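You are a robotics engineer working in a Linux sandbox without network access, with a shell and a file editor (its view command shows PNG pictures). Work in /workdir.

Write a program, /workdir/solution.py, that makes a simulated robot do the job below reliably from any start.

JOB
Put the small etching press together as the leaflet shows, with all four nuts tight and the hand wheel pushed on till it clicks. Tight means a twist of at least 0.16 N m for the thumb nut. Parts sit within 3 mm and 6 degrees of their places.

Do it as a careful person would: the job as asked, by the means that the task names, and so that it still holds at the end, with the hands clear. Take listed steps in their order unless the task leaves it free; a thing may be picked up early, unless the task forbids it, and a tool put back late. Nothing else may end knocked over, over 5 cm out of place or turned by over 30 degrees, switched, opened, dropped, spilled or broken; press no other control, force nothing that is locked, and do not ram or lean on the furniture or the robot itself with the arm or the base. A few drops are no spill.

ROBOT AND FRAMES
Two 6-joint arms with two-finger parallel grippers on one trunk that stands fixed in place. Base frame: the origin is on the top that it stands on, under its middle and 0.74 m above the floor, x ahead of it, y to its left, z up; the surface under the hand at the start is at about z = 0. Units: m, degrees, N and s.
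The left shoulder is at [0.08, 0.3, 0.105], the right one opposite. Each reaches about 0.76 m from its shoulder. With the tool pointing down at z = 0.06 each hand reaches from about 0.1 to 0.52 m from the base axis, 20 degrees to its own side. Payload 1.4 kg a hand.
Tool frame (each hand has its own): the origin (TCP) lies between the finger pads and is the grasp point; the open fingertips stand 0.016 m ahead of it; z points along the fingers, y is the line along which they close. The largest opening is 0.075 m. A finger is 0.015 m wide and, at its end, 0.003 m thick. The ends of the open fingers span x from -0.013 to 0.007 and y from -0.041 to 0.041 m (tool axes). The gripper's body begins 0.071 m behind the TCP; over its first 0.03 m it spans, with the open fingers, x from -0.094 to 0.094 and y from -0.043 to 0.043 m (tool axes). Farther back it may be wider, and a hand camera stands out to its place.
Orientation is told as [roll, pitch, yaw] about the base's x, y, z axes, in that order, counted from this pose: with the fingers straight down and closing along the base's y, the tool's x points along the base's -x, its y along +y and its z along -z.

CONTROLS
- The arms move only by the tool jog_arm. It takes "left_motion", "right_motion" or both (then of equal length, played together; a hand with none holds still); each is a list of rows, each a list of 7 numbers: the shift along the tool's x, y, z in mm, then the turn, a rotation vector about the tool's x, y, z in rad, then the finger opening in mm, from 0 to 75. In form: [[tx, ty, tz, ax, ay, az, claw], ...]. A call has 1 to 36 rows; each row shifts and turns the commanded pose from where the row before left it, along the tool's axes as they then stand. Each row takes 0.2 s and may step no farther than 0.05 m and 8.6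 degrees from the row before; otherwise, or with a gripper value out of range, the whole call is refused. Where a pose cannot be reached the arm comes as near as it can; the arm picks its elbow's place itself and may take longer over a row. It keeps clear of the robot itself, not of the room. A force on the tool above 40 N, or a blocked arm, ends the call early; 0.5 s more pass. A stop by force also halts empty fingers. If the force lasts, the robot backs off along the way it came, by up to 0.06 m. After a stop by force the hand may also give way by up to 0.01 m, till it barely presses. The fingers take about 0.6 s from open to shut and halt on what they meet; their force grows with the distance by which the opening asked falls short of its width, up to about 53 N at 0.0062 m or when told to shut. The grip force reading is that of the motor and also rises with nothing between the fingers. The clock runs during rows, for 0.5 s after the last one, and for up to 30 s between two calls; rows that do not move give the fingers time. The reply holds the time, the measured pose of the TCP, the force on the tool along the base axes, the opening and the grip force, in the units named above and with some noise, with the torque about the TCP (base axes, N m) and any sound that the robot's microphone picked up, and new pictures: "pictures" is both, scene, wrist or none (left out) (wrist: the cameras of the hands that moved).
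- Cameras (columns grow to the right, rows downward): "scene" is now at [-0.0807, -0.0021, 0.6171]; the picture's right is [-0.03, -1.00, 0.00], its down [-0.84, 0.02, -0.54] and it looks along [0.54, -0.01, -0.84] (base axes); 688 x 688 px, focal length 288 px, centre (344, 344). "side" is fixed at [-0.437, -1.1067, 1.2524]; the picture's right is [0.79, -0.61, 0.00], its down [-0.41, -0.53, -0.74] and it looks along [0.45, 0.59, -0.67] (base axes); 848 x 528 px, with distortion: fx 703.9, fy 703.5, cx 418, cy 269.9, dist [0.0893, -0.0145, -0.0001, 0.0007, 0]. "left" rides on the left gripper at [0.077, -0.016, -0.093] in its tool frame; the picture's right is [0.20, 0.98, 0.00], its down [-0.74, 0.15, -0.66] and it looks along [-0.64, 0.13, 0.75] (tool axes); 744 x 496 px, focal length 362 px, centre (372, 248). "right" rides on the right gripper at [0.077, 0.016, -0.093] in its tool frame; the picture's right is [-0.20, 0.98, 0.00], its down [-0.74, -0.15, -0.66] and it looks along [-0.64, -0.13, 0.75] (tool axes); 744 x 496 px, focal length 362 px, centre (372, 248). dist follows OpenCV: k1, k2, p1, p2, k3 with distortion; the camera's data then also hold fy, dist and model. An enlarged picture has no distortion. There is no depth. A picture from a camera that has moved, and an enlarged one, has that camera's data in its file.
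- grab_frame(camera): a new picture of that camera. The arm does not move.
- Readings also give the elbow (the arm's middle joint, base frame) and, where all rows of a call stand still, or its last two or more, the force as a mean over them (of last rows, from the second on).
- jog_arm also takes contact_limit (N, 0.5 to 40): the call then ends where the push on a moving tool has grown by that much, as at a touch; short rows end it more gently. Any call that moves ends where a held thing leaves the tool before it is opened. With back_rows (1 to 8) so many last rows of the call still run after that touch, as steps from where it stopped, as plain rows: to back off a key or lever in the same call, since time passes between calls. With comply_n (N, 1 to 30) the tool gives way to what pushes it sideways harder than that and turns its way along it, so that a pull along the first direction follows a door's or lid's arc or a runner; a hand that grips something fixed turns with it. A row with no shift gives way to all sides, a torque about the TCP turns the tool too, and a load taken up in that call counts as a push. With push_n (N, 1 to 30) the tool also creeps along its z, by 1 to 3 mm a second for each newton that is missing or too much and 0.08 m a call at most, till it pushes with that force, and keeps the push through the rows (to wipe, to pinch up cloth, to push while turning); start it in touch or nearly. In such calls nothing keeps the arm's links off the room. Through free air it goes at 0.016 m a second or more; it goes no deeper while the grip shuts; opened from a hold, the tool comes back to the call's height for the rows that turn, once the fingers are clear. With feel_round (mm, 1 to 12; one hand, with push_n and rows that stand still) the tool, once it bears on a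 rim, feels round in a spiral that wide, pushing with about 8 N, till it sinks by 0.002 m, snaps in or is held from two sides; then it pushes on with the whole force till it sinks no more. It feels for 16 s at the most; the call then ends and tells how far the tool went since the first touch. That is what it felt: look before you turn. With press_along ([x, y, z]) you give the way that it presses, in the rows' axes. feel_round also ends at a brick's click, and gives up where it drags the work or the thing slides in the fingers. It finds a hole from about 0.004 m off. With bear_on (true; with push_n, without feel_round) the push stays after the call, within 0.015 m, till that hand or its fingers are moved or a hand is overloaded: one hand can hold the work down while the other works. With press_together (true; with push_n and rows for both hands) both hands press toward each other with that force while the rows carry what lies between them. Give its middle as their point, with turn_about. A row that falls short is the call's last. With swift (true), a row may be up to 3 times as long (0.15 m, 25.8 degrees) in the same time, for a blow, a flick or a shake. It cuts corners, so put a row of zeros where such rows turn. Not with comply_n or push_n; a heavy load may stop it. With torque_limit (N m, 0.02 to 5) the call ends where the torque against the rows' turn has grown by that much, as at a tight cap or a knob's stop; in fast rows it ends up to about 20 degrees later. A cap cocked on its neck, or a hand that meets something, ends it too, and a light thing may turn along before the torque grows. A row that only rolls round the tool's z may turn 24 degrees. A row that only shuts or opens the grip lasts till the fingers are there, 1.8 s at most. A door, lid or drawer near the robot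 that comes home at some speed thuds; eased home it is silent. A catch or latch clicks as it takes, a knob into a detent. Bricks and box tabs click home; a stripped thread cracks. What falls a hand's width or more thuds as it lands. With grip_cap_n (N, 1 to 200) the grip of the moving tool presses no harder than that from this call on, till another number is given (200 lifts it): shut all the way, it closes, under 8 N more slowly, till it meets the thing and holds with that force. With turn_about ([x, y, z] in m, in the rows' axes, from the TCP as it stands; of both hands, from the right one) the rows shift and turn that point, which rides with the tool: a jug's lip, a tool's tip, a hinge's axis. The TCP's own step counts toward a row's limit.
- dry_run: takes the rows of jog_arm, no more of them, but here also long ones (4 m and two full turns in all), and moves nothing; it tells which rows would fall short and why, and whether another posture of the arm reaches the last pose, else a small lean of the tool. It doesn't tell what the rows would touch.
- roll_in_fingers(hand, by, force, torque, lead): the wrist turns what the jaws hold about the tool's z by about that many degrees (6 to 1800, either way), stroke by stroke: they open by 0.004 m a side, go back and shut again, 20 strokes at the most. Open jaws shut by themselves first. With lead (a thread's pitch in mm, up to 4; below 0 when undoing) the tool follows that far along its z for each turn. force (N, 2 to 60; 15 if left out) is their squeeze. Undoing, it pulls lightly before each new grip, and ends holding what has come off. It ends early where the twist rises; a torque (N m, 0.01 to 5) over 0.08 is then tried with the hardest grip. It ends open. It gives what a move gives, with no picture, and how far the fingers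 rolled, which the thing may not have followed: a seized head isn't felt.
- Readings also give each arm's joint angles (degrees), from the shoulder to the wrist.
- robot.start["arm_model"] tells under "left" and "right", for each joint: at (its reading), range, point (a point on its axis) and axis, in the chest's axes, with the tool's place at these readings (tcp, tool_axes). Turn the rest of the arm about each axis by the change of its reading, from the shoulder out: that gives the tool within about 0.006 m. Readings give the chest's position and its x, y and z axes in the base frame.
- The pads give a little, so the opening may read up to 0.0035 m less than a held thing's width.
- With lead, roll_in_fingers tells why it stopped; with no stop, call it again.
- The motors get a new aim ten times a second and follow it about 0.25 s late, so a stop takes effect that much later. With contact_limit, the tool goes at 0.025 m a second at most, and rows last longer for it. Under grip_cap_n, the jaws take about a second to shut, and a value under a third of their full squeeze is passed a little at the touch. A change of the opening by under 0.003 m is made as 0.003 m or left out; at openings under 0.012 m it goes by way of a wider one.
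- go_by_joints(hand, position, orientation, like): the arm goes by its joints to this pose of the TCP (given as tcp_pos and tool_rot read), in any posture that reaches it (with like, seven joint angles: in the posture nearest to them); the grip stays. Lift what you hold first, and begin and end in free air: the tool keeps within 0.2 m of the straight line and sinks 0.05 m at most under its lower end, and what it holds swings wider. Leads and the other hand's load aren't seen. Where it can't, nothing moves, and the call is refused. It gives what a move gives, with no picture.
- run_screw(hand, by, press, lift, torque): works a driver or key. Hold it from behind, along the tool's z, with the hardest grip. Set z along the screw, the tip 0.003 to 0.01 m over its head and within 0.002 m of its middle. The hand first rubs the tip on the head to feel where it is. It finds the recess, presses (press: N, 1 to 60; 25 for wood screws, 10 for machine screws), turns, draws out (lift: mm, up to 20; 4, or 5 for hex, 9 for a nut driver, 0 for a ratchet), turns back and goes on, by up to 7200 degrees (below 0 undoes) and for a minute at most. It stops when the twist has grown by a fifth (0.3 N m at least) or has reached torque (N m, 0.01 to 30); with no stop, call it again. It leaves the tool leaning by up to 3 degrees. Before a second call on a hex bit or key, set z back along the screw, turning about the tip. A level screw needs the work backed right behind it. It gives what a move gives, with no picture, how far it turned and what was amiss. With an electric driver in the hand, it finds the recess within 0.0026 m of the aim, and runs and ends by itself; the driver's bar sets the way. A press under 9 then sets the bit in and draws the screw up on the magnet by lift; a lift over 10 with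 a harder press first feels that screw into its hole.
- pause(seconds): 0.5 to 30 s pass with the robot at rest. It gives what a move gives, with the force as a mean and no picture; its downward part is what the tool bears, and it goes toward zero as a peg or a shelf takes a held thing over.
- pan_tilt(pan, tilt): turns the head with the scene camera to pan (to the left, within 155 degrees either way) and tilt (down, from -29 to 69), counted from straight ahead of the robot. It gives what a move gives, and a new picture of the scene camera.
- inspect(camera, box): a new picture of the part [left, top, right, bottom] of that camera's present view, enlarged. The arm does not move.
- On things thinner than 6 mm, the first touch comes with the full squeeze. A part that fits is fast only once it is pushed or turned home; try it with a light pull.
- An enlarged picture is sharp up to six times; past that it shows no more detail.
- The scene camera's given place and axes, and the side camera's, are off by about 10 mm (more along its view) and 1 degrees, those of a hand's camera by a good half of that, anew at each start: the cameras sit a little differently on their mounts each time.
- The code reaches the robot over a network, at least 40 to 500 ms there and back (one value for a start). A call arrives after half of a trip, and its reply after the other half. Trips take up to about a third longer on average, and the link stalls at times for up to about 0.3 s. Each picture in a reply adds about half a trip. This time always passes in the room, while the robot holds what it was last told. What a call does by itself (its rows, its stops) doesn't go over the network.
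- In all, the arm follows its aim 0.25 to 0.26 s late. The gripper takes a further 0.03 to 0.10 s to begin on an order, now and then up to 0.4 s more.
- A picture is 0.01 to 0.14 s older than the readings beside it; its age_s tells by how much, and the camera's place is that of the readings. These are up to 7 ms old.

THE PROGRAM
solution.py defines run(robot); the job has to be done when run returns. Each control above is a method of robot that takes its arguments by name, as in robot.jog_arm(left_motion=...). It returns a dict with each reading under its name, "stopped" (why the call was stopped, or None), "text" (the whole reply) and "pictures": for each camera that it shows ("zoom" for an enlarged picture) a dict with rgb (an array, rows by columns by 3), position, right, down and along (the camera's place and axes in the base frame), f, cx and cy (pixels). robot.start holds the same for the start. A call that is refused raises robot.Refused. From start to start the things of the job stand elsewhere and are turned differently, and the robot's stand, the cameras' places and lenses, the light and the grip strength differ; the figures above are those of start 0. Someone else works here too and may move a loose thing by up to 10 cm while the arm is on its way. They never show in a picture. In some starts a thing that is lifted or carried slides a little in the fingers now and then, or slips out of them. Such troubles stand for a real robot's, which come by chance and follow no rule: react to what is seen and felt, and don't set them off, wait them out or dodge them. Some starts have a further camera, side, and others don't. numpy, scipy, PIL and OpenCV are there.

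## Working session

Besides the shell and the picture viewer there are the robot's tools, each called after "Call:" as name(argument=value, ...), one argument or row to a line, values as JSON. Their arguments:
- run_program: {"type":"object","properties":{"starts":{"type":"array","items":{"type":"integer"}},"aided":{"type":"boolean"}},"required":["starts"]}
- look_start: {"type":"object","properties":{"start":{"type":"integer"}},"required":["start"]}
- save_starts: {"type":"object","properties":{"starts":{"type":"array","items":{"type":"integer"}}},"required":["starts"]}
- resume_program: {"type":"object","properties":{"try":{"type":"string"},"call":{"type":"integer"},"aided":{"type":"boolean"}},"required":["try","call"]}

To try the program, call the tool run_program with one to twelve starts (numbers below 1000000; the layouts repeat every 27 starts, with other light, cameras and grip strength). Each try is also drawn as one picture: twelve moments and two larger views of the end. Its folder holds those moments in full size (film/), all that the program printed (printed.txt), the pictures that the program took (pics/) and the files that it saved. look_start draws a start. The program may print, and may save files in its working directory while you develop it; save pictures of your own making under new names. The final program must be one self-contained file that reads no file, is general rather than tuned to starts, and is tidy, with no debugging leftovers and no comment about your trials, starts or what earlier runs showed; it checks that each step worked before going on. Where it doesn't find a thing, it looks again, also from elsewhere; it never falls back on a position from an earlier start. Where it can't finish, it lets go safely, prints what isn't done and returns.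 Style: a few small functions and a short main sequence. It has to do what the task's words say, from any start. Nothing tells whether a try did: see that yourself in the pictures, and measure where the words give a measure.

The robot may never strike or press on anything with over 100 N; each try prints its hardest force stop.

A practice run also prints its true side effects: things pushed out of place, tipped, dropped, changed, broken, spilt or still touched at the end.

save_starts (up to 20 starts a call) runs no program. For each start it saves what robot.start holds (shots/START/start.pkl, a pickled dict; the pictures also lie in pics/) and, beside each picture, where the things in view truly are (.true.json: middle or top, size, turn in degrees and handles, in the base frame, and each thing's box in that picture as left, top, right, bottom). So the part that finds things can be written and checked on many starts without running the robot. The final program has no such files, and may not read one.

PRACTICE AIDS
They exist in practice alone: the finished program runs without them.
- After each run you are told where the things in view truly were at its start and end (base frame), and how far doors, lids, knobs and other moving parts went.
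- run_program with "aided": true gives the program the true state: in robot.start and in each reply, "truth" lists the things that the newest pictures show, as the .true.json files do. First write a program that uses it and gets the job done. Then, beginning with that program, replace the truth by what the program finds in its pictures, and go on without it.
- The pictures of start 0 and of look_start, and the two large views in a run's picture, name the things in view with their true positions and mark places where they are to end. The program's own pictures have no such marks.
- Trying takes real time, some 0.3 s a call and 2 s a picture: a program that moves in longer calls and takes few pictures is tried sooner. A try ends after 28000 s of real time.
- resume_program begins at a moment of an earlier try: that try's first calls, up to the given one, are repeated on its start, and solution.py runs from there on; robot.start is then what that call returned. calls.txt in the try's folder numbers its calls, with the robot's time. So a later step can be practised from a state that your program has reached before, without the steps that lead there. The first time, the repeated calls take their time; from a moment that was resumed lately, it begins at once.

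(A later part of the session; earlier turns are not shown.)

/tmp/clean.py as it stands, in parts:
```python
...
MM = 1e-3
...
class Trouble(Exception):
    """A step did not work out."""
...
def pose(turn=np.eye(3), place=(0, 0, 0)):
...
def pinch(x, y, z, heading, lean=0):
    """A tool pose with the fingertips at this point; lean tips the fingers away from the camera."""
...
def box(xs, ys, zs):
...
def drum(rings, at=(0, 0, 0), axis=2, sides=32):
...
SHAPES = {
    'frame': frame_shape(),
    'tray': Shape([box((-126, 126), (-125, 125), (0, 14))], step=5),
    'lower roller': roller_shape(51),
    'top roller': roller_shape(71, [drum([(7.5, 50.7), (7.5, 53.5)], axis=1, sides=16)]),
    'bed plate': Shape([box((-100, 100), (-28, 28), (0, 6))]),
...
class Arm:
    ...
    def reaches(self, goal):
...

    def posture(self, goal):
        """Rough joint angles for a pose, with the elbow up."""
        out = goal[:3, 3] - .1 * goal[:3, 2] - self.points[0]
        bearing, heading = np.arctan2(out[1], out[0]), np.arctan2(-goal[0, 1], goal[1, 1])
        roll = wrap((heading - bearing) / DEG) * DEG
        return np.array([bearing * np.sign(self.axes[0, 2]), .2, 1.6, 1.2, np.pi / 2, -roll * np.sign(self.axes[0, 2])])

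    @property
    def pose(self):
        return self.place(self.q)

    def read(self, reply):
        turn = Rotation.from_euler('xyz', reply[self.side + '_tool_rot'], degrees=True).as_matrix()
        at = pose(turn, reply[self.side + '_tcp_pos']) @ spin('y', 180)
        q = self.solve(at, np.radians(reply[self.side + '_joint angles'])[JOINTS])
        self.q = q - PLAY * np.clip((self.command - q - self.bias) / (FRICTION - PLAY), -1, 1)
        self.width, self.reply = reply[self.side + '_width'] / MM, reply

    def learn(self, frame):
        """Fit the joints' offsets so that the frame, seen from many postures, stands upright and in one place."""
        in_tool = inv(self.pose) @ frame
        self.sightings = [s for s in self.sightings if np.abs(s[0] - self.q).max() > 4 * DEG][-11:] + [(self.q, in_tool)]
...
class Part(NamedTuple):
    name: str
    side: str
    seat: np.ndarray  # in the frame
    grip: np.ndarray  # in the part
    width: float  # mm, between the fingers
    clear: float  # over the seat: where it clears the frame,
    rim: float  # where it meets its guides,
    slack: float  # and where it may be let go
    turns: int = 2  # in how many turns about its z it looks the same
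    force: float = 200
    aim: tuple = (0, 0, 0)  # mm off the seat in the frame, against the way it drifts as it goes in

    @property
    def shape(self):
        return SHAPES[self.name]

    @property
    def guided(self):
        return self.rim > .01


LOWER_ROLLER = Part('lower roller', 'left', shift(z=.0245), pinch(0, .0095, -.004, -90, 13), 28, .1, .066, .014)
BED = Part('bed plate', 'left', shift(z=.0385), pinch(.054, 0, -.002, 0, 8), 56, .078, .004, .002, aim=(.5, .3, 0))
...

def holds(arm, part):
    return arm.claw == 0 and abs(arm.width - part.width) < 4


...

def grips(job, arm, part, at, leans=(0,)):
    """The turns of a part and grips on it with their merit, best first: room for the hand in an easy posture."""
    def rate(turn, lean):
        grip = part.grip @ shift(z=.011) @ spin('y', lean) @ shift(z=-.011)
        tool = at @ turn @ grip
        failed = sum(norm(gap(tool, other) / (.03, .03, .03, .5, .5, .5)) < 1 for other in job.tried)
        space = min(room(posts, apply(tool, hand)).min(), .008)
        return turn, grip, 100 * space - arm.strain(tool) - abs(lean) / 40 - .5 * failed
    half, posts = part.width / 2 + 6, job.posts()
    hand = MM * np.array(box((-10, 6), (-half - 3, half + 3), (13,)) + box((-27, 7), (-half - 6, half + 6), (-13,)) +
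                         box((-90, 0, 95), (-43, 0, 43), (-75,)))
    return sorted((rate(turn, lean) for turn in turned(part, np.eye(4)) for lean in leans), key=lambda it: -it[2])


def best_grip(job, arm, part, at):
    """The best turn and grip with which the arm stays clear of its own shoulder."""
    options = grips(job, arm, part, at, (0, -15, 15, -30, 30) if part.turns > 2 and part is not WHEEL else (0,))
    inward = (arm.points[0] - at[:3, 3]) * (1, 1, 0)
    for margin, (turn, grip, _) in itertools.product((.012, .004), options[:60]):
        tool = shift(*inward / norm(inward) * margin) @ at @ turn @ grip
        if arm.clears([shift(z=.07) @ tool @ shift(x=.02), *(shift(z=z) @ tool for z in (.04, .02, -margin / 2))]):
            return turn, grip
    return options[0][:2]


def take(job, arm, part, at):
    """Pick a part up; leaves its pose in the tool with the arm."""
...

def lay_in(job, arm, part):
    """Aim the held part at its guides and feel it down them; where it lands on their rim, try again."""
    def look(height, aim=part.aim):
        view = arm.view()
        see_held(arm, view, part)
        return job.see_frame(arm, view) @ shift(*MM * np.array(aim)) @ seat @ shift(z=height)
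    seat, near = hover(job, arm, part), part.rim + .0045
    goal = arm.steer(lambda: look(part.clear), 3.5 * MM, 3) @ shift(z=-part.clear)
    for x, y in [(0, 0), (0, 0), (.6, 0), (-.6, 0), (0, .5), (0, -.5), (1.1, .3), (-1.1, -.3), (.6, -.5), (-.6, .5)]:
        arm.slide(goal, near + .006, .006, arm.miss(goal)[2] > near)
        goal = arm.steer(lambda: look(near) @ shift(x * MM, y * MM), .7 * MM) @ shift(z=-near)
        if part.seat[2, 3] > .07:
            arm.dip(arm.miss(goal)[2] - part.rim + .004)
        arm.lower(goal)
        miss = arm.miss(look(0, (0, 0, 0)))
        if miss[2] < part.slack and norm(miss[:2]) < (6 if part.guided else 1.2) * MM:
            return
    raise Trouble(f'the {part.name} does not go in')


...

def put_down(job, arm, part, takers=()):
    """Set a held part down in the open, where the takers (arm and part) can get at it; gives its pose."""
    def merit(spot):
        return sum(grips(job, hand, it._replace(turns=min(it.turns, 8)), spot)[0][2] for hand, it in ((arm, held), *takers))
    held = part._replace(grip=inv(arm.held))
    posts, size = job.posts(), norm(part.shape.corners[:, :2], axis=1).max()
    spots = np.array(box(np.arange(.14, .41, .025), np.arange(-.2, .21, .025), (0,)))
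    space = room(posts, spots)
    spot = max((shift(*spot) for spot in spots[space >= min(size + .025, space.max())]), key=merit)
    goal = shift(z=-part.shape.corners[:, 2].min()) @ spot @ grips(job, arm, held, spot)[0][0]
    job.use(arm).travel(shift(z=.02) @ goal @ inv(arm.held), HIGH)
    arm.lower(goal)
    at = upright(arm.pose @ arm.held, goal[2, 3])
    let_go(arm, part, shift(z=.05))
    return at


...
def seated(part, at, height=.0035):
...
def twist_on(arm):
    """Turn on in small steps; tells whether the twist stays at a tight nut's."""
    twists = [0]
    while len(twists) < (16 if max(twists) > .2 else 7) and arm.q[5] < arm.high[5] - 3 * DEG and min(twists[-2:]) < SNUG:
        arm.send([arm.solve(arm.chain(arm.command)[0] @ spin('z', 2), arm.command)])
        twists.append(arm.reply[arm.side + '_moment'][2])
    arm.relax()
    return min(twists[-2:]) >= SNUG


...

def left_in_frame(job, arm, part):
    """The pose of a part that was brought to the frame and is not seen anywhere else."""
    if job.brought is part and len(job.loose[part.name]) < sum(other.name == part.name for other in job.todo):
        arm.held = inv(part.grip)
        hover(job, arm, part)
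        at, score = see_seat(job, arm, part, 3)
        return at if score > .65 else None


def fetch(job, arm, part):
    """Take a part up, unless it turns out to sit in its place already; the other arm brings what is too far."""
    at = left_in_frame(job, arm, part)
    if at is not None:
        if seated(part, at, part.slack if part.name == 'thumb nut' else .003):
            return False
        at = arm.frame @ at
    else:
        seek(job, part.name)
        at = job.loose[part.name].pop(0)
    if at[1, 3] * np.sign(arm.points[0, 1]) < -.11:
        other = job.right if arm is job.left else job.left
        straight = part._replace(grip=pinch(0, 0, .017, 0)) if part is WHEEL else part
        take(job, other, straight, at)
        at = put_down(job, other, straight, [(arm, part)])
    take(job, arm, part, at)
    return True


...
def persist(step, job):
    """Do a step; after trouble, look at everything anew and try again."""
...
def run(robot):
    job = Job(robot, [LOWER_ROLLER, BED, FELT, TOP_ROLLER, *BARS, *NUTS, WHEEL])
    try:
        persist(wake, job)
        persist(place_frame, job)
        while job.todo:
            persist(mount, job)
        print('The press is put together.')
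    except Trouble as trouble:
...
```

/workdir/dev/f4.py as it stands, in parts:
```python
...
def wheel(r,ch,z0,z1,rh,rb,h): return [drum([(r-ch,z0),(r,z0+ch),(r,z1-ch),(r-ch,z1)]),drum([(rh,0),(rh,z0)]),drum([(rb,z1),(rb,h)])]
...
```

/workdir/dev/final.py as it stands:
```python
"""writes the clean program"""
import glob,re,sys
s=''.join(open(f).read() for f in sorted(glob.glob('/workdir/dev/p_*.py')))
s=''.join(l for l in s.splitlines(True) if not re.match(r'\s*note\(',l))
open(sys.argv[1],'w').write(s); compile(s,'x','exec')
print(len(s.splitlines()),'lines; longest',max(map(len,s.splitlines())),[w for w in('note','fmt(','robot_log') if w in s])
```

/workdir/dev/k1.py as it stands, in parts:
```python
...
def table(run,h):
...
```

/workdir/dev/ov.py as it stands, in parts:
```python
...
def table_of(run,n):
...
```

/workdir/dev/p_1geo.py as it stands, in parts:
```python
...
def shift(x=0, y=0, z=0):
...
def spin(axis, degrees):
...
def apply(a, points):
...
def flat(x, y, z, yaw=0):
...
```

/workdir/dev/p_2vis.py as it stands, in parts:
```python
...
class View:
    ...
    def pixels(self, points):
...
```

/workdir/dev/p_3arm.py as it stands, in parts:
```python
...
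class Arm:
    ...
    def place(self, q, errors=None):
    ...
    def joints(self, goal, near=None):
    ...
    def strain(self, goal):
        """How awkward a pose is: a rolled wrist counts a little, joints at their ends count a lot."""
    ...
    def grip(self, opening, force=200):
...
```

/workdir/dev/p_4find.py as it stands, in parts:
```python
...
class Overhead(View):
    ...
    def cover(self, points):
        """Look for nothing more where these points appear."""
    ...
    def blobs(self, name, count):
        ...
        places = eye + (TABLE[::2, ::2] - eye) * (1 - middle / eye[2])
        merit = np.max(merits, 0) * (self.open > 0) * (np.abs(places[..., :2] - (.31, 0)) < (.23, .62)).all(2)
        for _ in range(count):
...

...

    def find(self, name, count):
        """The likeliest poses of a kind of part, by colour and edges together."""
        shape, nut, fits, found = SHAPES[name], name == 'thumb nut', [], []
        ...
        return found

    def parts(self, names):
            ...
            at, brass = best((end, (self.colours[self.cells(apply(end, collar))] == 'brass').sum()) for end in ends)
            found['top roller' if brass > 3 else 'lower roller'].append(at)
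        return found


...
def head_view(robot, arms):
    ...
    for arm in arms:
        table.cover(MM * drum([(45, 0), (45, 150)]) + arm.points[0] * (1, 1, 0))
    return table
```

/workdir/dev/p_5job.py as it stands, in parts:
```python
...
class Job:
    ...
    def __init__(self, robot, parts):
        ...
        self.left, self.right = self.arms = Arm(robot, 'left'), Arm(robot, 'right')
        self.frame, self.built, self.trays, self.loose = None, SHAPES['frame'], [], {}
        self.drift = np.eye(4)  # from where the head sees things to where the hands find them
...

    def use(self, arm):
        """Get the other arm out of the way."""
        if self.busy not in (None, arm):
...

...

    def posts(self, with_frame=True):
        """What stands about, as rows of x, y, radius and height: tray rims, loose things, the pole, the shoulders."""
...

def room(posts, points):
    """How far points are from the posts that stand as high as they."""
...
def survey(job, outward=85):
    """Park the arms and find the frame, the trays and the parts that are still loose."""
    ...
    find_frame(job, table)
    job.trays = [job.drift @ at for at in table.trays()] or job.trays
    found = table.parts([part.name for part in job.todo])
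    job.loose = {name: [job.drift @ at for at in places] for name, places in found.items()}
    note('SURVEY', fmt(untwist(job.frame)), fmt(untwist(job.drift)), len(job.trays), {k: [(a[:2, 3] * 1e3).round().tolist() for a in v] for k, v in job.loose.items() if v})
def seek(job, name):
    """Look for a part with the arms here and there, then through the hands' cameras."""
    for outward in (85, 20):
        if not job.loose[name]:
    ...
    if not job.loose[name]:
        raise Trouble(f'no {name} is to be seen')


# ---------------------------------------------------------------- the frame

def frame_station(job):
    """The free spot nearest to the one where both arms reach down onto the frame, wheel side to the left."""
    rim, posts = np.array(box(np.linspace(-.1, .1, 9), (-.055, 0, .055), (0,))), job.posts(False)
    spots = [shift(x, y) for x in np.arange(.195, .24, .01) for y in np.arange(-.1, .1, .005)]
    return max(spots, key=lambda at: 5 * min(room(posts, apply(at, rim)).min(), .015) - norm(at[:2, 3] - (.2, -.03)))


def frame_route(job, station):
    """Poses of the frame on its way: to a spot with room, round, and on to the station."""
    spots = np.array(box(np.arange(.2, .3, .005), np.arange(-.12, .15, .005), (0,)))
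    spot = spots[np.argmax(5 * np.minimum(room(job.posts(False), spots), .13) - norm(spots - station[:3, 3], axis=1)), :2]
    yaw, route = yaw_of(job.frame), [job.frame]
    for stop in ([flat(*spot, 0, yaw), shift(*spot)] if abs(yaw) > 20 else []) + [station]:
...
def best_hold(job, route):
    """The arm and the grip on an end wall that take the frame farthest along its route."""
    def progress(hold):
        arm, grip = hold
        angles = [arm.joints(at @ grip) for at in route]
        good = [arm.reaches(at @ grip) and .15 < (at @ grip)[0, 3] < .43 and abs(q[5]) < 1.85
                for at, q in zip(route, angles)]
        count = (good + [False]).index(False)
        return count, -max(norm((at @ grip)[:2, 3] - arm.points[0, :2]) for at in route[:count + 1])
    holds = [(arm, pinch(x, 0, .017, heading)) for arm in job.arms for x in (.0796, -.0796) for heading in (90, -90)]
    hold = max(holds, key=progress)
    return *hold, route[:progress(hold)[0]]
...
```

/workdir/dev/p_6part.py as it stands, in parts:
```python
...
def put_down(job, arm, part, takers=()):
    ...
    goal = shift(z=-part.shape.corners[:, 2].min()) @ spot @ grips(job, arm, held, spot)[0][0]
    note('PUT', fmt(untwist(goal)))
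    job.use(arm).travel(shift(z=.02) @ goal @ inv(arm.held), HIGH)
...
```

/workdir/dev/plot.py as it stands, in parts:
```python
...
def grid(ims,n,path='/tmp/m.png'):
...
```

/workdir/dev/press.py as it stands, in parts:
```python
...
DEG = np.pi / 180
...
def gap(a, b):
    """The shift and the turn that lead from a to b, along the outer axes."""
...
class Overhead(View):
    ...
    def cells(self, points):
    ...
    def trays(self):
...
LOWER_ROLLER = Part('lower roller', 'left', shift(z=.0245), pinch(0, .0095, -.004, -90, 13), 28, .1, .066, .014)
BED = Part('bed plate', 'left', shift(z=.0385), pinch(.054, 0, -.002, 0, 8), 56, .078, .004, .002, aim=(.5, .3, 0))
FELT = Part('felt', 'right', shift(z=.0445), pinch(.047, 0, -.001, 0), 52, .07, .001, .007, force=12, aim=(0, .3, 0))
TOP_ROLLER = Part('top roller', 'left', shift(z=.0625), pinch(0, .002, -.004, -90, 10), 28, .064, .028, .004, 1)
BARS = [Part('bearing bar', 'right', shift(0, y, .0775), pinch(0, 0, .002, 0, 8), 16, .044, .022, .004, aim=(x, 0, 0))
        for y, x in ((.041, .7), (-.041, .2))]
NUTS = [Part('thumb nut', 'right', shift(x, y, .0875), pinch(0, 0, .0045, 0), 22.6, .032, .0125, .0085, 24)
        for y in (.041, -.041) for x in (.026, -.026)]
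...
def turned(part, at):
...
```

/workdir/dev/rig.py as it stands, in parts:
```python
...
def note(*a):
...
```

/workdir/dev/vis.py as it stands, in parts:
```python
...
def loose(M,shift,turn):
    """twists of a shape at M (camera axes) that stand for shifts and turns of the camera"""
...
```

View /tmp/m.png

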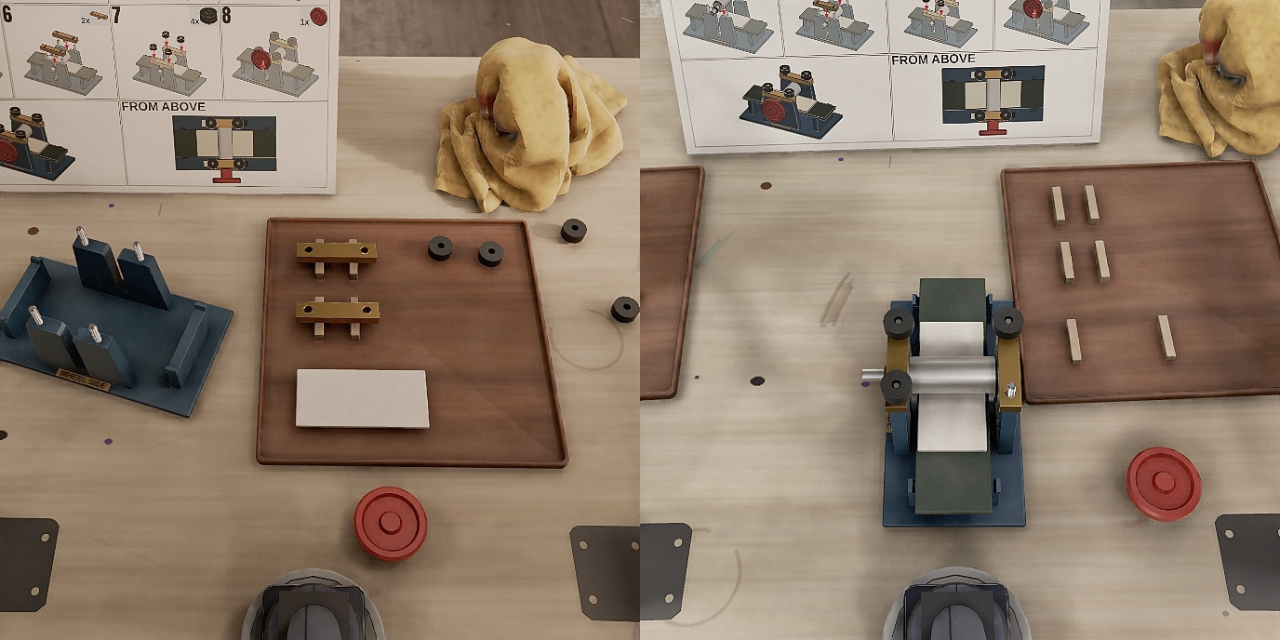

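```bash
cd /workdir/dev; cat > rm2.py <<'E'
from rm1 import *
def show(a,g):
    q=a.joints(g); m=gap(a.place(q),g); return f"{a.side[0]}{np.degrees(q[3:]).round().astype(int).tolist()} {norm(m[:3])*1e3:.0f}mm {norm(m[3:])/DEG:.0f}d"
def pick(name,part,at,arms=(L,R),leans=(0,)):
    out=[]
    for a in arms:
        opts=[at@t@part.grip@shift(z=.011)@spin('y',l)@shift(z=-.011) for t in turned(part,np.eye(4)) for l in leans]
        g=min(opts,key=a.strain); out.append(show(a,g)+' up: '+show(a,shift(z=.03)@g)[-8:]+' '+show(a,shift(z=.14-g[2,3])@g)[-8:])
    print(name,(at[:2,3]*1e3).round(),' | '.join(out))
for x,y in [(.275,-.02),(.34,-.02),(.375,-.02),(.44,-.02),(.375,-.12),(.44,-.12),(.44,-.22)]: pick('bar',BARS[0],flat(x,y,.016,90))
for x,y in [(.195,-.04),(.295,-.04),(.295,-.14)]: pick('felt',FELT,flat(x,y,.013,90))
for x,y in [(.468,-.159),(.445,-.105),(.361,-.097),(.463,-.288),(.406,-.537),(.345,-.166),(.377,-.251)]: pick('nut',NUTS[0],flat(x,y,.005))
for x,y in [(.446,.46),(.34,.474),(.445,.369)]: pick('bed',BED,flat(x,y,.013,92),(L,))
for x,y in [(.225,.397),(.328,.388)]: pick('low',LOWER_ROLLER,flat(x,y,.019,92),(L,))
for x,y in [(.221,.471),(.327,.462)]: pick('top',TOP_ROLLER,flat(x,y,.019,92),(L,))
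for F in (shift(.2,.108),shift(.23,.108),shift(.2,.06),shift(.2,.03),shift(.2,.005)):
    print(F[:2,3])
    for p in (LOWER_ROLLER,BED,FELT,TOP_ROLLER,*BARS,*NUTS):
        o=[]
        for a in (L,R):
            seat=min(turned(p,p.seat),key=lambda at:a.strain(F@at@shift(z=p.rim)@p.grip))
            o.append(show(a,F@seat@shift(z=p.rim+.0045)@p.grip)+' clear'+show(a,F@seat@shift(z=p.clear)@p.grip)[-8:])
        if F[0,3]==.2 and F[1,3]>.1 or p.name in('bearing bar','thumb nut') and p.seat[0,3]>=0: print('  ',p.name[:6],' | '.join(o))
E
python3 rm2.py
```

```text
bar [275. -20.] l[56, 86, -32] 0mm 0d up: ] 0mm 0d ] 0mm 0d | r[53, 85, -36] 0mm 0d up: ] 0mm 0d ] 0mm 0d
bar [340. -20.] l[62, 85, -39] 0mm 0d up: ] 0mm 0d ] 0mm 1d | r[58, 85, -43] 0mm 0d up: ] 0mm 0d ] 0mm 0d
bar [375. -20.] l[66, 85, -43] 0mm 0d up: ] 0mm 0d ] 0mm 4d | r[62, 84, -46] 0mm 0d up: ] 0mm 0d ] 0mm 1d
bar [440. -20.] l[83, 84, -48] 0mm 0d up: ] 0mm 2d  1mm 11d | r[73, 84, -52] 0mm 0d up: ] 0mm 0d ] 0mm 8d
bar [ 375. -120.] l[77, 85, -35] 10mm 4d up:  14mm 7d 22mm 14d | r[56, 83, -58] 0mm 0d up: ] 0mm 0d ] 0mm 0d
bar [ 440. -120.] l[86, 92, 116] 1mm 24d up:  1mm 25d  2mm 31d | r[63, 83, -62] 0mm 0d up: ] 0mm 0d ] 0mm 2d
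bar [ 440. -220.] l[77, 91, 116] 72mm 30d up: 67mm 32d 67mm 36d | r[61, 82, -75] 0mm 0d up: ] 0mm 0d ] 0mm 0d
felt [195. -40.] l[70, 90, -17] 0mm 0d up: ] 0mm 0d ] 0mm 7d | r[59, 90, -21] 0mm 0d up: ] 0mm 0d ] 0mm 0d
felt [295. -40.] l[80, 90, -29] 0mm 0d up: ] 0mm 1d  1mm 12d | r[65, 90, -34] 0mm 0d up: ] 0mm 0d ] 0mm 3d
felt [ 295. -140.] l[77, 90, -24] 34mm 9d up: 29mm 13d 32mm 22d | r[56, 90, -43] 0mm 0d up: ] 0mm 0d ] 0mm 0d
nut [ 468. -159.] l[77, 89, 116] 45mm 10d up: 38mm 13d 35mm 22d | r[74, 90, 4] 0mm 0d up: ] 0mm 0d  1mm 10d
nut [ 445. -105.] l[86, 90, -115] 0mm 6d up: ] 1mm 9d  2mm 17d | r[74, 90, -3] 0mm 0d up: ] 0mm 0d  1mm 10d
nut [361. -97.] l[80, 90, 93] 0mm 0d up: ] 0mm 1d  1mm 11d | r[62, 90, 4] 0mm 0d up: ] 0mm 0d ] 0mm 2d
nut [ 463. -288.] l[77, 91, -116] 140mm 11d up: 35mm 13d 35mm 20d | r[68, 90, 2] 0mm 0d up: ] 0mm 0d ] 0mm 6d
nut [ 406. -537.] l[76, 92, -116] 327mm 14d up: 27mm 15d 28mm 19d | r[71, 90, -4] 0mm 0d up: ] 0mm 0d ] 0mm 8d
nut [ 345. -166.] l[86, 90, 115] 0mm 4d up: ] 0mm 6d  1mm 15d | r[57, 90, -4] 0mm 0d up: ] 0mm 0d ] 0mm 0d
nut [ 377. -251.] l[77, 90, -116] 66mm 9d up: 59mm 13d 57mm 21d | r[57, 90, -5] 0mm 0d up: ] 0mm 0d ] 0mm 0d
bed [446. 460.] l[65, 97, 61] 0mm 0d up: ] 0mm 0d ] 0mm 4d
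bed [340. 474.] l[53, 96, 50] 0mm 0d up: ] 0mm 0d ] 0mm 0d
bed [445. 369.] l[60, 98, 72] 0mm 0d up: ] 0mm 0d ] 0mm 0d
low [225. 397.] l[47, 84, -29] 0mm 0d up: ] 0mm 0d ] 0mm 0d
low [328. 388.] l[42, 86, -16] 0mm 0d up: ] 0mm 0d ] 0mm 0d
top [221. 471.] l[47, 83, -43] 0mm 0d up: ] 0mm 0d ] 0mm 0d
top [327. 462.] l[47, 85, -28] 0mm 0d up: ] 0mm 0d ] 0mm 0d
[0.2   0.108]
   lower  l[63, 82, -37] 0mm 0d clear] 0mm 0d | r[68, 86, -19] 0mm 0d clear] 0mm 0d
   bed pl l[56, 95, 42] 0mm 0d clear] 0mm 0d | r[75, 97, 62] 0mm 0d clear] 0mm 4d
   felt l[62, 90, 40] 0mm 0d clear] 0mm 0d | r[82, 90, 60] 0mm 0d clear] 0mm 7d
   top ro l[64, 84, -34] 0mm 0d clear] 0mm 0d | r[86, 85, 116] 46mm 41d clear 1mm 41d
   bearin l[71, 96, 43] 0mm 0d clear] 0mm 0d | r[86, 97, 70] 0mm 5d clear] 0mm 8d
   bearin l[71, 97, 56] 0mm 0d clear] 0mm 0d | r[80, 97, 66] 0mm 0d clear] 0mm 0d
   thumb  l[75, 90, -2] 0mm 0d clear] 0mm 0d | r[86, 90, 110] 0mm 5d clear] 0mm 7d
   thumb  l[76, 90, -6] 0mm 0d clear] 0mm 0d | r[86, 90, -114] 0mm 3d clear] 0mm 5d
   thumb  l[77, 90, -5] 0mm 0d clear] 0mm 0d | r[81, 90, -108] 0mm 0d clear] 0mm 0d
   thumb  l[76, 90, 3] 0mm 0d clear] 0mm 0d | r[81, 90, -86] 0mm 0d clear] 0mm 0d
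[0.23  0.108]
   bearin l[70, 95, 38] 0mm 0d clear] 0mm 0d | r[86, 97, 67] 0mm 7d clear] 0mm 9d
   bearin l[71, 96, 51] 0mm 0d clear] 0mm 0d | r[81, 97, 63] 0mm 0d clear] 0mm 0d
   thumb  l[75, 90, -6] 0mm 0d clear] 0mm 0d | r[86, 91, -109] 0mm 6d clear] 0mm 8d
   thumb  l[78, 90, 4] 0mm 0d clear] 0mm 0d | r[84, 90, 101] 0mm 0d clear] 0mm 1d
[0.2  0.06]
   bearin l[71, 96, 51] 0mm 0d clear] 0mm 0d | r[85, 97, 68] 0mm 0d clear] 0mm 2d
   bearin l[72, 97, 60] 0mm 0d clear] 0mm 0d | r[75, 97, 63] 0mm 0d clear] 0mm 0d
   thumb  l[76, 90, 4] 0mm 0d clear] 0mm 0d | r[86, 90, -107] 0mm 0d clear] 0mm 2d
   thumb  l[80, 90, -1] 0mm 0d clear] 0mm 0d | r[81, 90, 57] 0mm 0d clear] 0mm 0d
[0.2  0.03]
   bearin l[71, 97, 55] 0mm 0d clear] 0mm 0d | r[80, 97, 67] 0mm 0d clear] 0mm 0d
   bearin l[74, 97, 63] 0mm 0d clear] 0mm 0d | r[73, 97, 61] 0mm 0d clear] 0mm 0d
   thumb  l[77, 90, -5] 0mm 0d clear] 0mm 0d | r[82, 90, -108] 0mm 0d clear] 0mm 0d
   thumb  l[80, 90, -52] 0mm 0d clear] 0mm 0d | r[80, 90, 0] 0mm 0d clear] 0mm 0d
[0.2   0.005]
   bearin l[71, 97, 58] 0mm 0d clear] 0mm 0d | r[77, 97, 65] 0mm 0d clear] 0mm 0d
   bearin l[76, 97, 65] 0mm 0d clear] 0mm 0d | r[72, 97, 59] 0mm 0d clear] 0mm 0d
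   thumb  l[78, 90, -3] 0mm 0d clear] 0mm 0d | r[81, 90, 88] 0mm 0d clear] 0mm 0d
   thumb  l[81, 90, -80] 0mm 0d clear] 0mm 0d | r[78, 90, -2] 0mm 0d clear] 0mm 0d
```

```bash
cd /workdir/dev; cat > cl.py <<'E'
from ov import *
ims=[]
for a in sys.argv[1:]:
    run,n=a.split('@'); t,T=table_of(run,int(n)); im=np.ascontiguousarray((255*(t.rgb/255.)**.7).astype(np.uint8))
    for tray in t.trays():
        pts=apply(tray,MM*np.array(box(range(-111,112,3),range(-111,112,3),(10,))))
        for p in t.pixels(pts[~np.isin(t.colours[t.cells(pts)],('brown','shade'))]): cv2.circle(im,tuple(int(v) for v in p),1,(0,255,0),-1)
    for x in (.1,.2,.3,.4):
        for y in np.arange(-.5,.51,.1): cv2.drawMarker(im,tuple(int(v) for v in t.pixels(np.array([x,y,0]))),(255,0,255),0,7)
    ims.append(np.ascontiguousarray(im[100:]))
grid(ims,1)
E
grep -h SURVEY ../runs/030_start65/notes.txt ../runs/032_start82/notes.txt ../runs/032_start88/notes.txt ../runs/030_start64/notes.txt| cut -c1-5 | tr '\n' ' '; python3 cl.py 33.15@12 30.65@780 32.82@896 2>&1 | tail -3
```

```text
12 SU 68 SU 472 S 780 S 786 S 12 SU 83 SU 117 S 902 S 908 S 914 S 949 S 955 S 961 S 996 S 1002  1008  1043  1049  1055  1090  1096  1102  12 SU 93 SU 125 S 308 S 852 S 862 S 868 S 903 S 913 S 919 S 945 S 955 S 961 S 987 S 997 S 1003  1029  1039  1045  12 SU 97 SU 139 S 773 S     p=dict(r['pictures']['zoom']); p['rgb']=cv2.imread(f'{rundir(run)}/im/{k:04d}_zoom.jpg')[...,::-1].copy(); V.append(View(p))
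           ~~~~~~~~~~~~~^^^^^^^^
KeyError: 'zoom'
```

```bash
cd /workdir/dev; python3 cl.py 33.15@12 30.65@780 32.82@902 2>&1 | tail -3
```

```text
(no output)
```

View /tmp/m.png

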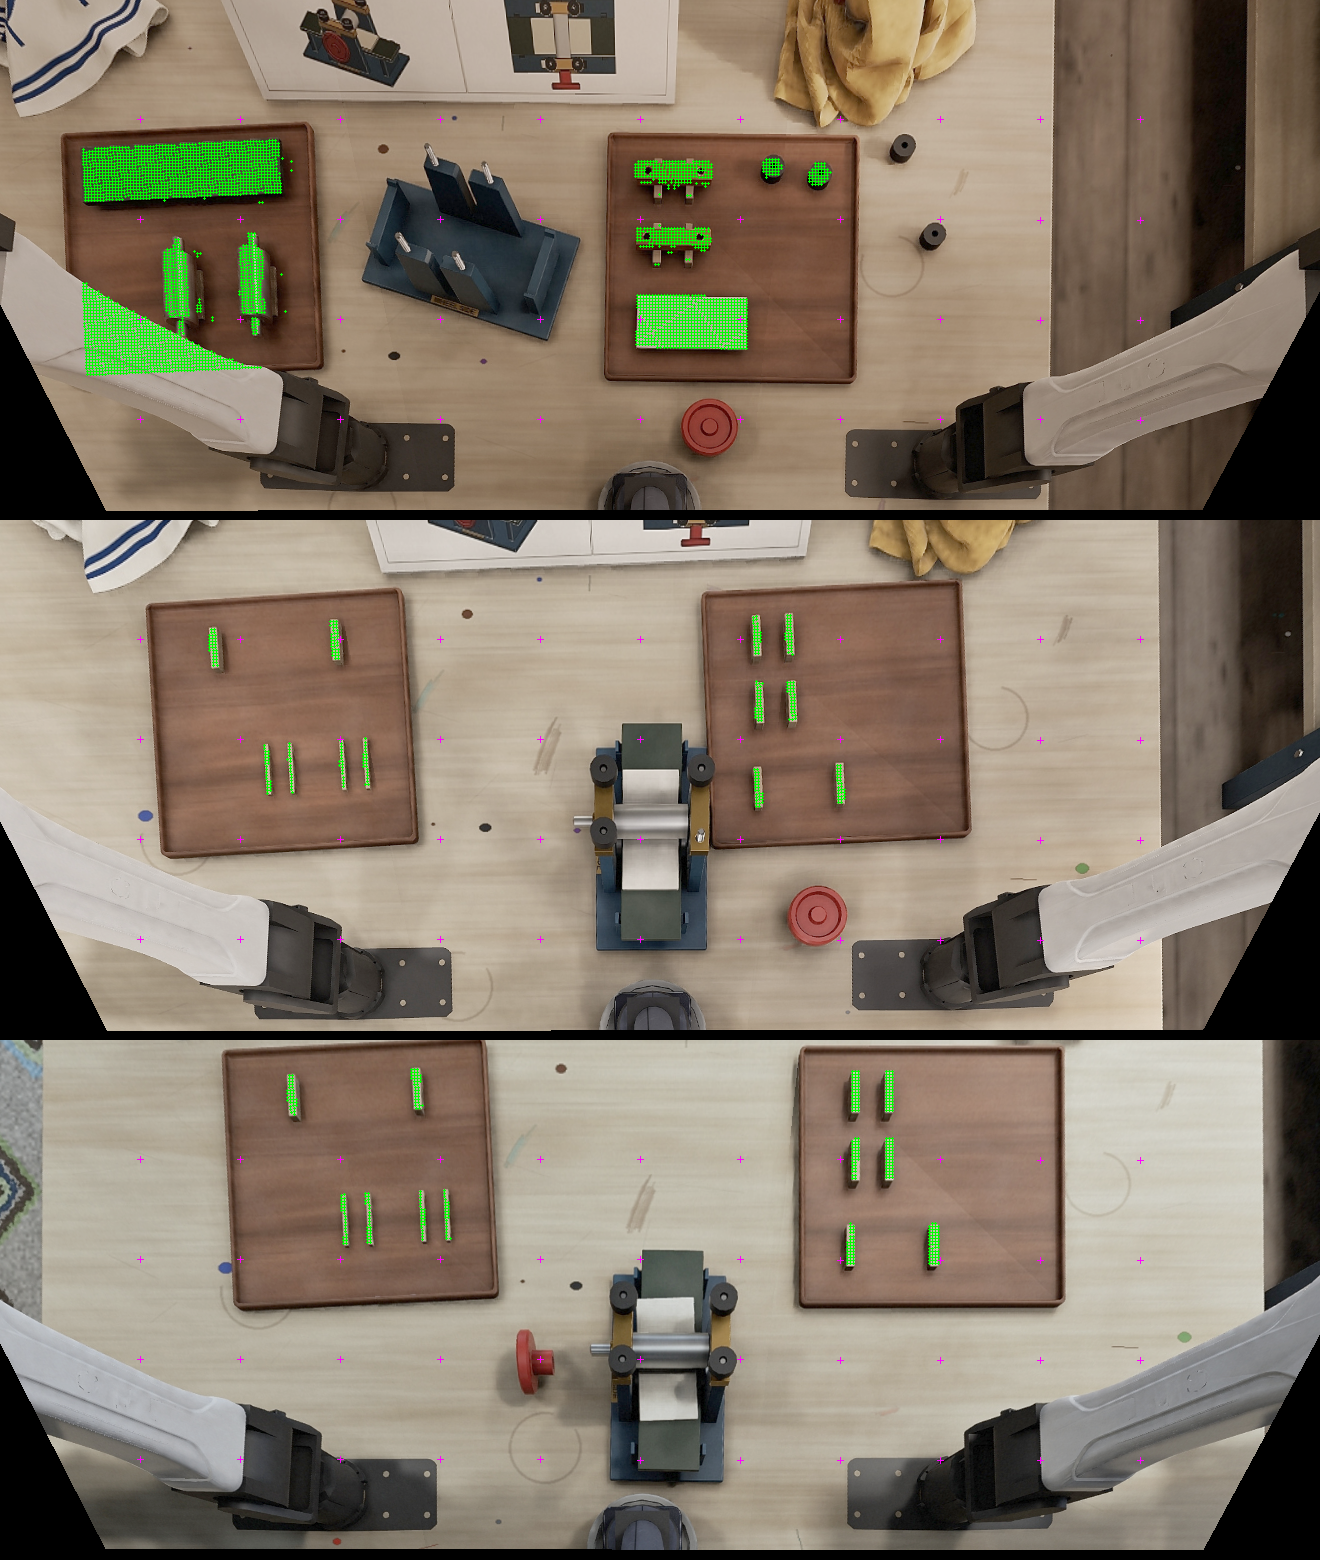

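```bash
cd /workdir/dev; mkdir -p old33; cp p_*.py old33/; python3 - <<'E'
def sub(f,a,b):
    s=open(f).read(); assert s.count(a)==1,(f,a,s.count(a)); open(f,'w').write(s.replace(a,b))
f='p_4find.py'
sub(f,"(np.abs(places[..., :2] - (.31, 0)) < (.23, .62))","(np.abs(places[..., :2] - (.3, 0)) < (.24, .62))")
sub(f,'''    def find(self, name, count):
''','''    def clutter(self, tray):
        """The points in a tray at which something other than its floor shows."""
        points = apply(tray, MM * np.array(box(range(-110, 111, 4), range(-110, 111, 4), (10,))))
        return points[~np.isin(self.colours[self.cells(points)], ('brown', 'shade'))]

    def find(self, name, count):
''')
sub(f,'''            found['top roller' if brass > 3 else 'lower roller'].append(at)
        return found
''','''            found['top roller' if brass > 3 else 'lower roller'].append(at)
        return {name: places if len(places) <= names.count(name) else [] for name, places in found.items()}
''')
sub(f,'''        table.cover(MM * drum([(45, 0), (45, 150)]) + arm.points[0] * (1, 1, 0))
''','''        for piece in (drum([(45, 0), (45, 150)]), box((-35, 35), (-100, 100), (0,))):
            table.cover(MM * np.array(piece) + arm.points[0] * (1, 1, 0))
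''')
f='p_5job.py'
sub(f,"self.frame, self.built, self.trays, self.loose = None, SHAPES['frame'], [], {}","self.frame, self.built, self.trays, self.clutter, self.loose = None, SHAPES['frame'], [], [], {}")
sub(f,'''    def use(self, arm):
''','''    def other(self, arm):
        return self.right if arm is self.left else self.left

    def use(self, arm):
''')
s=open(f).read(); a=s.index("    def posts(self"); b=s.index("def room(")
s=s[:a]+'''    def posts(self, for_frame=False):
        """What stands about, as rows of x, y, radius and height. The frame keeps off the trays, a hand off their rims."""
        tray = np.array(box(np.linspace(-.124, .124, 32), np.linspace(-.124, .124, 32), (0,)))
        tray = tray[for_frame | (np.abs(tray).max(1) > .12)]
        posts = [(*place[:2], .003, .02) for at in self.trays for place in apply(at, tray)]
        posts += [(.03, 0, .05, 1)] + [post for y in (1, -1) for post in ((.08, y * .3, .08, 1), (.06, y * .23, .04, .004))]
        for name, places in self.loose.items():
            posts += [(*at[:2, 3], .012 if name == 'thumb nut' else .028, at[2, 3] + .032) for at in places]
        for x, y, _ in [] if for_frame else box(np.linspace(-.08, .08, 9), (-.035, 0, .035), (0,)):
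            posts.append((*apply(self.frame, (x, y, 0))[:2], .022, .11 if abs(x) < .03 else .055))
        return np.array(posts)


'''+s[b:]
a=s.index("def frame_station"); b=s.index("    yaw, route = ")
s=s[:a]+'''def frame_station(job):
    """The free spot nearest to the one where both arms reach down onto the frame, wheel side to the left."""
    rim, posts = np.array(box(np.linspace(-.1, .1, 9), (-.055, 0, .055), (0,))), job.posts(True)
    spots = [shift(x + max(abs(y) - .05, 0), y) for x in np.arange(.195, .24, .01) for y in np.arange(-.15, .15, .005)]
    return max(spots, key=lambda at: 20 * min(room(posts, apply(at, rim)).min(), .015) - norm(at[:2, 3] - (.2, -.03)))


def frame_route(job, station):
    """Poses of the frame on its way: to a spot with room, round, and on to the station."""
    spots = np.array(box(np.arange(.2, .3, .01), np.arange(-.2, .21, .005), (0,)))
    spot = spots[np.argmax(5 * np.minimum(room(job.posts(True), spots), .13) - norm(spots - station[:3, 3], axis=1)), :2]
'''+s[b:]
a=s.index("    def progress(hold)"); b=s.index("    holds = [")
s=s[:a]+'''    def progress(hold):
        arm, grip = hold
        tools = [at @ grip for at in route]
        away = [norm(tool[:2, 3] - arm.points[0, :2]) for tool in tools]
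        good = [arm.reaches(tool) and .15 < tool[0, 3] < .43 and far > .19 and abs(arm.joints(tool)[5]) < 1.85
                for tool, far in zip(tools, away)]
        count = (good + [False]).index(False)
        return count, -max(away[:count + 1])
'''+s[b:]
open(f,'w').write(s)
sub(f,'''    job.trays = [job.drift @ at for at in table.trays()] or job.trays
''','''    job.trays = [job.drift @ at for at in table.trays()] or job.trays
    job.clutter = [point for at in job.trays for point in apply(job.drift, table.clutter(inv(job.drift) @ at))]
''')
sub(f,"for outward in (85, 20):","for outward in (85, 110, 20):")
f='p_6part.py'
sub(f,"    grip: np.ndarray  # in the part\n","    grips: list  # in the part: the one for mounting it, then makeshifts\n")
sub(f,'''    @property
    def guided(self):
''','''    @property
    def grip(self):
        return self.grips[0]

    @property
    def guided(self):
''')
s=open(f).read(); a=s.index("LOWER_ROLLER = "); b=s.index("def holds(")
s=s[:a]+'''LOWER_ROLLER = Part('lower roller', 'left', shift(z=.0245), [pinch(0, .0095, -.004, -90, 13)], 28, .1, .066, .014)
BED = Part('bed plate', 'left', shift(z=.0385), [pinch(.054, 0, -.002, 0, 8)], 56, .078, .004, .002, aim=(.5, .3, 0))
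FELT = Part('felt', 'right', shift(z=.0445), [pinch(.047, 0, -.001, 0)], 52, .07, .001, .007, force=12, aim=(0, .3, 0))
TOP_ROLLER = Part('top roller', 'left', shift(z=.0625), [pinch(0, .002 * y, -.004, -90 * y, 10) for y in (1, -1)],
                  28, .064, .028, .004, turns=1)
BARS = [Part('bearing bar', 'right', shift(0, y, .0775), [pinch(0, 0, .002, 0, 8)], 16, .044, .022, .004, aim=(x, 0, 0))
        for y, x in ((.041, .7), (-.041, .2))]
NUTS = [Part('thumb nut', 'right', shift(x, y, .0875),
             [pinch(0, 0, .009, 0, lean) @ shift(z=.0045) for lean in (0, -15, 15, -30, 30)],
             22.6, .032, .0125, .0085, turns=24) for y in (.041, -.041) for x in (.026, -.026)]
WHEEL = Part('hand wheel', 'left', shift(0, .0535, .0625) @ spin('x', -90) @ spin('z', -90),
             [pinch(0, 0, .0225, 0, -35) @ shift(z=.008), pinch(0, 0, .017, 0)],
             56, .05, .0175, .005, turns=24, aim=(0, 0, 1.7))


'''+s[b:]
a=s.index("def grips("); b=s.index("    inward = ")
s=s[:a]+'''def slant(part, grip):
    """By how many degrees a grip differs from the one for mounting."""
    return norm(gap(part.grip, grip)[3:]) / DEG


def grips(job, arm, part, at):
    """The turns of a part and grips on it with their merit, best first: room for the hand in an easy posture."""
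    def rate(turn, grip):
        tool = at @ turn @ grip
        failed = sum(norm(gap(tool, other) / (.03, .03, .03, .5, .5, .5)) < 1 for other in job.tried)
        space = min(room(posts, apply(tool, hand)).min(), .008)
        return turn, grip, 100 * space - arm.strain(tool) - min(slant(part, grip) / 40, 1) - .5 * failed
    half, posts = part.width / 2 + 6, job.posts()
    hand = MM * np.array(box((-10, 6), (-half - 3, half + 3), (13,)) + box((-27, 7), (-half - 6, half + 6), (-13,)) +
                         box((-90, 0, 95), (-43, 0, 43), (-75,)))
    return sorted((rate(turn, grip) for turn in turned(part, np.eye(4)) for grip in part.grips), key=lambda it: -it[2])


def best_grip(job, arm, part, at):
    """The best turn and grip with which the arm stays clear of its own shoulder."""
    options = grips(job, arm, part, at)
'''+s[b:]
a=s.index("def put_down("); b=s.index("    note('PUT'")
s=s[:a]+'''def free_spot(job, part, users):
    """A pose in the open at which a part suits these users (an arm and the part with its grips)."""
    def merit(at):
        return sum(grips(job, arm, it._replace(turns=min(it.turns, 8)), at)[0][2] for arm, it in users)
    posts = np.vstack([job.posts(), *((x, y, .002, z) for x, y, z in job.clutter)])
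    spots = np.array(box(np.arange(.14, .39, .01), np.arange(-.22, .22, .01), (0,)))
    away = np.max([norm(spots[:, :2] - arm.points[0, :2], axis=1) for arm, _ in users], 0)
    ease = np.minimum(room(posts, spots) - norm(part.shape.corners[:, :2], axis=1).max(), .025) - np.maximum(away - .45, 0)
    spots, yaws = spots[ease > ease.max() - .003], range(0, 360 // min(part.turns, 8), 45)
    return max((flat(*spot, yaw) for spot in spots[::len(spots) // 60 + 1] for yaw in yaws), key=merit)


def put_down(job, arm, part, takers=()):
    """Set a held part down in the open, where the takers can get at it; gives its pose."""
    held = part._replace(grips=[inv(arm.held)])
    spot = free_spot(job, part, [(arm, held), *takers])
    goal = shift(z=-part.shape.corners[:, 2].min()) @ spot @ grips(job, arm, held, spot)[0][0]
'''+s[b:]
s=s.replace("    ease = np.minimum(room","    score = np.minimum(room").replace("spots[ease > ease.max() - .003]","spots[score > score.max() - .003]")
open(f,'w').write(s)
f='p_9main.py'
s=open(f).read(); a=s.index("def fetch("); b=s.index("        lay_in(job, arm, part)")
s=s[:a]+'''def at_hand(job, arm, at):
    """Whether a place is nearer to this arm than to the other, or else within easy reach and clear of the pole."""
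    own, other = (norm(at[:2, 3] - hand.points[0, :2]) for hand in (arm, job.other(arm)))
    return own < other or own < .43 and at[0, 3] > .15


def fetch(job, arm, part):
    """Take a part up, unless it turns out to sit in its place already; the other arm brings what is too far."""
    other = job.other(arm)
    if not holds(other, part):
        at = left_in_frame(job, arm, part)
        if at is None:
            if job.busy and not all(at_hand(job, arm, at) for at in job.loose[part.name][:1]):
                survey(job)
            at = seek(job, part.name)
        elif seated(part, at, part.slack if part.name == 'thumb nut' else .003):
            return False
        else:
            at = arm.frame @ at
        if not at_hand(job, arm, at):
            take(job, other, part._replace(grips=part.grips[1:]) if part is WHEEL else part, at)
    if holds(other, part):
        at = put_down(job, other, part, [(arm, part)])
    take(job, arm, part, at)
    return True


def mount(job):
    """Bring the next part to its seat, make it fast, and see that it sits right."""
    part = job.todo[0]
    arm = getattr(job, part.side)
    if holds(arm, part) or fetch(job, arm, part):
        if slant(part, inv(arm.held)) > 12:
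            proper = part._replace(grips=[part.grip])
            take(job, arm, proper, put_down(job, arm, part, [(arm, proper)]))
'''+s[b:]
s=s.replace('''def left_in_frame(''','''def share_out(job):
    """Where the frame had to stand off to one side, the arm on that side lays in every part but the wheel."""
    aside = job.frame[1, 3]
    if aside > .03:
        job.todo = [part if part is WHEEL else part._replace(side='left') for part in job.todo]
    elif aside < -.075:
        turned_round = TOP_ROLLER._replace(grips=TOP_ROLLER.grips[::-1])
        job.todo = [part if part is WHEEL else (turned_round if part is TOP_ROLLER else part)._replace(side='right')
                    for part in job.todo]


def left_in_frame(''')
s=s.replace('''        persist(place_frame, job)
''','''        persist(place_frame, job)
        share_out(job)
''')
open(f,'w').write(s)
f='p_5job.py'
sub(f,'''    """Look for a part with the arms here and there, then through the hands' cameras."""''','''    """A loose part's pose. Looks for it with the arms here and there, then through the hands' cameras."""''')
sub(f,'''        raise Trouble(f'no {name} is to be seen')
''','''        raise Trouble(f'no {name} is to be seen')
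    return job.loose[name].pop(0)
''')
sub('p_7nut.py',"arm.q[5] < arm.high[5] - 3 * DEG","abs(arm.q[5]) < arm.high[5] - 3 * DEG")
E
python3 build.py; python3 final.py /tmp/clean.py; grep -n "part is \|is WHEEL\|is TOP" p_*.py | cut -c1-150; cat sv6.py | head -30
```

```text
1385 lines; longest 126 []
p_9main.py:7:        job.todo = [part if part is WHEEL else part._replace(side='left') for part in job.todo]
p_9main.py:10:        job.todo = [part if part is WHEEL else (turned_round if part is TOP_ROLLER else part)._replace(side='right')
p_9main.py:44:            take(job, other, part._replace(grips=part.grips[1:]) if part is WHEEL else part, at)
p_9main.py:60:        if part is WHEEL:
from sv import *
import time
class R:
    def __init__(s,run):
        L=load_log(rundir(run)); s.start=dict(L[0][3]); s.n=0
P.note=lambda *a:None; P.fmt=fmt
for run in (S27+S26)[int(sys.argv[1]):int(sys.argv[2])]:
    tag,pics,th=sets(run)[0]; t0=time.time(); top=Overhead([View(p) for p in pics]); T=[tpose(t) for t in th]
    job=Job(R(run),[LOWER_ROLLER, BED, FELT, TOP_ROLLER, *BARS, *NUTS, WHEEL])
    for arm in job.arms: top.cover(MM * drum([(45, 0), (45, 150)]) + arm.points[0] * (1, 1, 0))
    find_frame(job,top); job.trays=top.trays(); job.loose=top.parts([p.name for p in job.todo]); ft=[a for n,a in T if n=='frame'][0]
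    d=gap(job.frame,ft); tt=[a for n,a in T if n=='top roller'][0]
    print(run,fmt(d),len(job.trays),[len(v) for v in job.loose.values()],round(max(min([norm((a[:2,3]+d[:2]-b[:2,3])) for n,b in T if n==name]+[9]) for name,v in job.loose.items() for a in v)*1e3),round(wrap(yaw_of(tt)-yaw_of(job.loose['top roller'][0]))),round(time.time()-t0))
```

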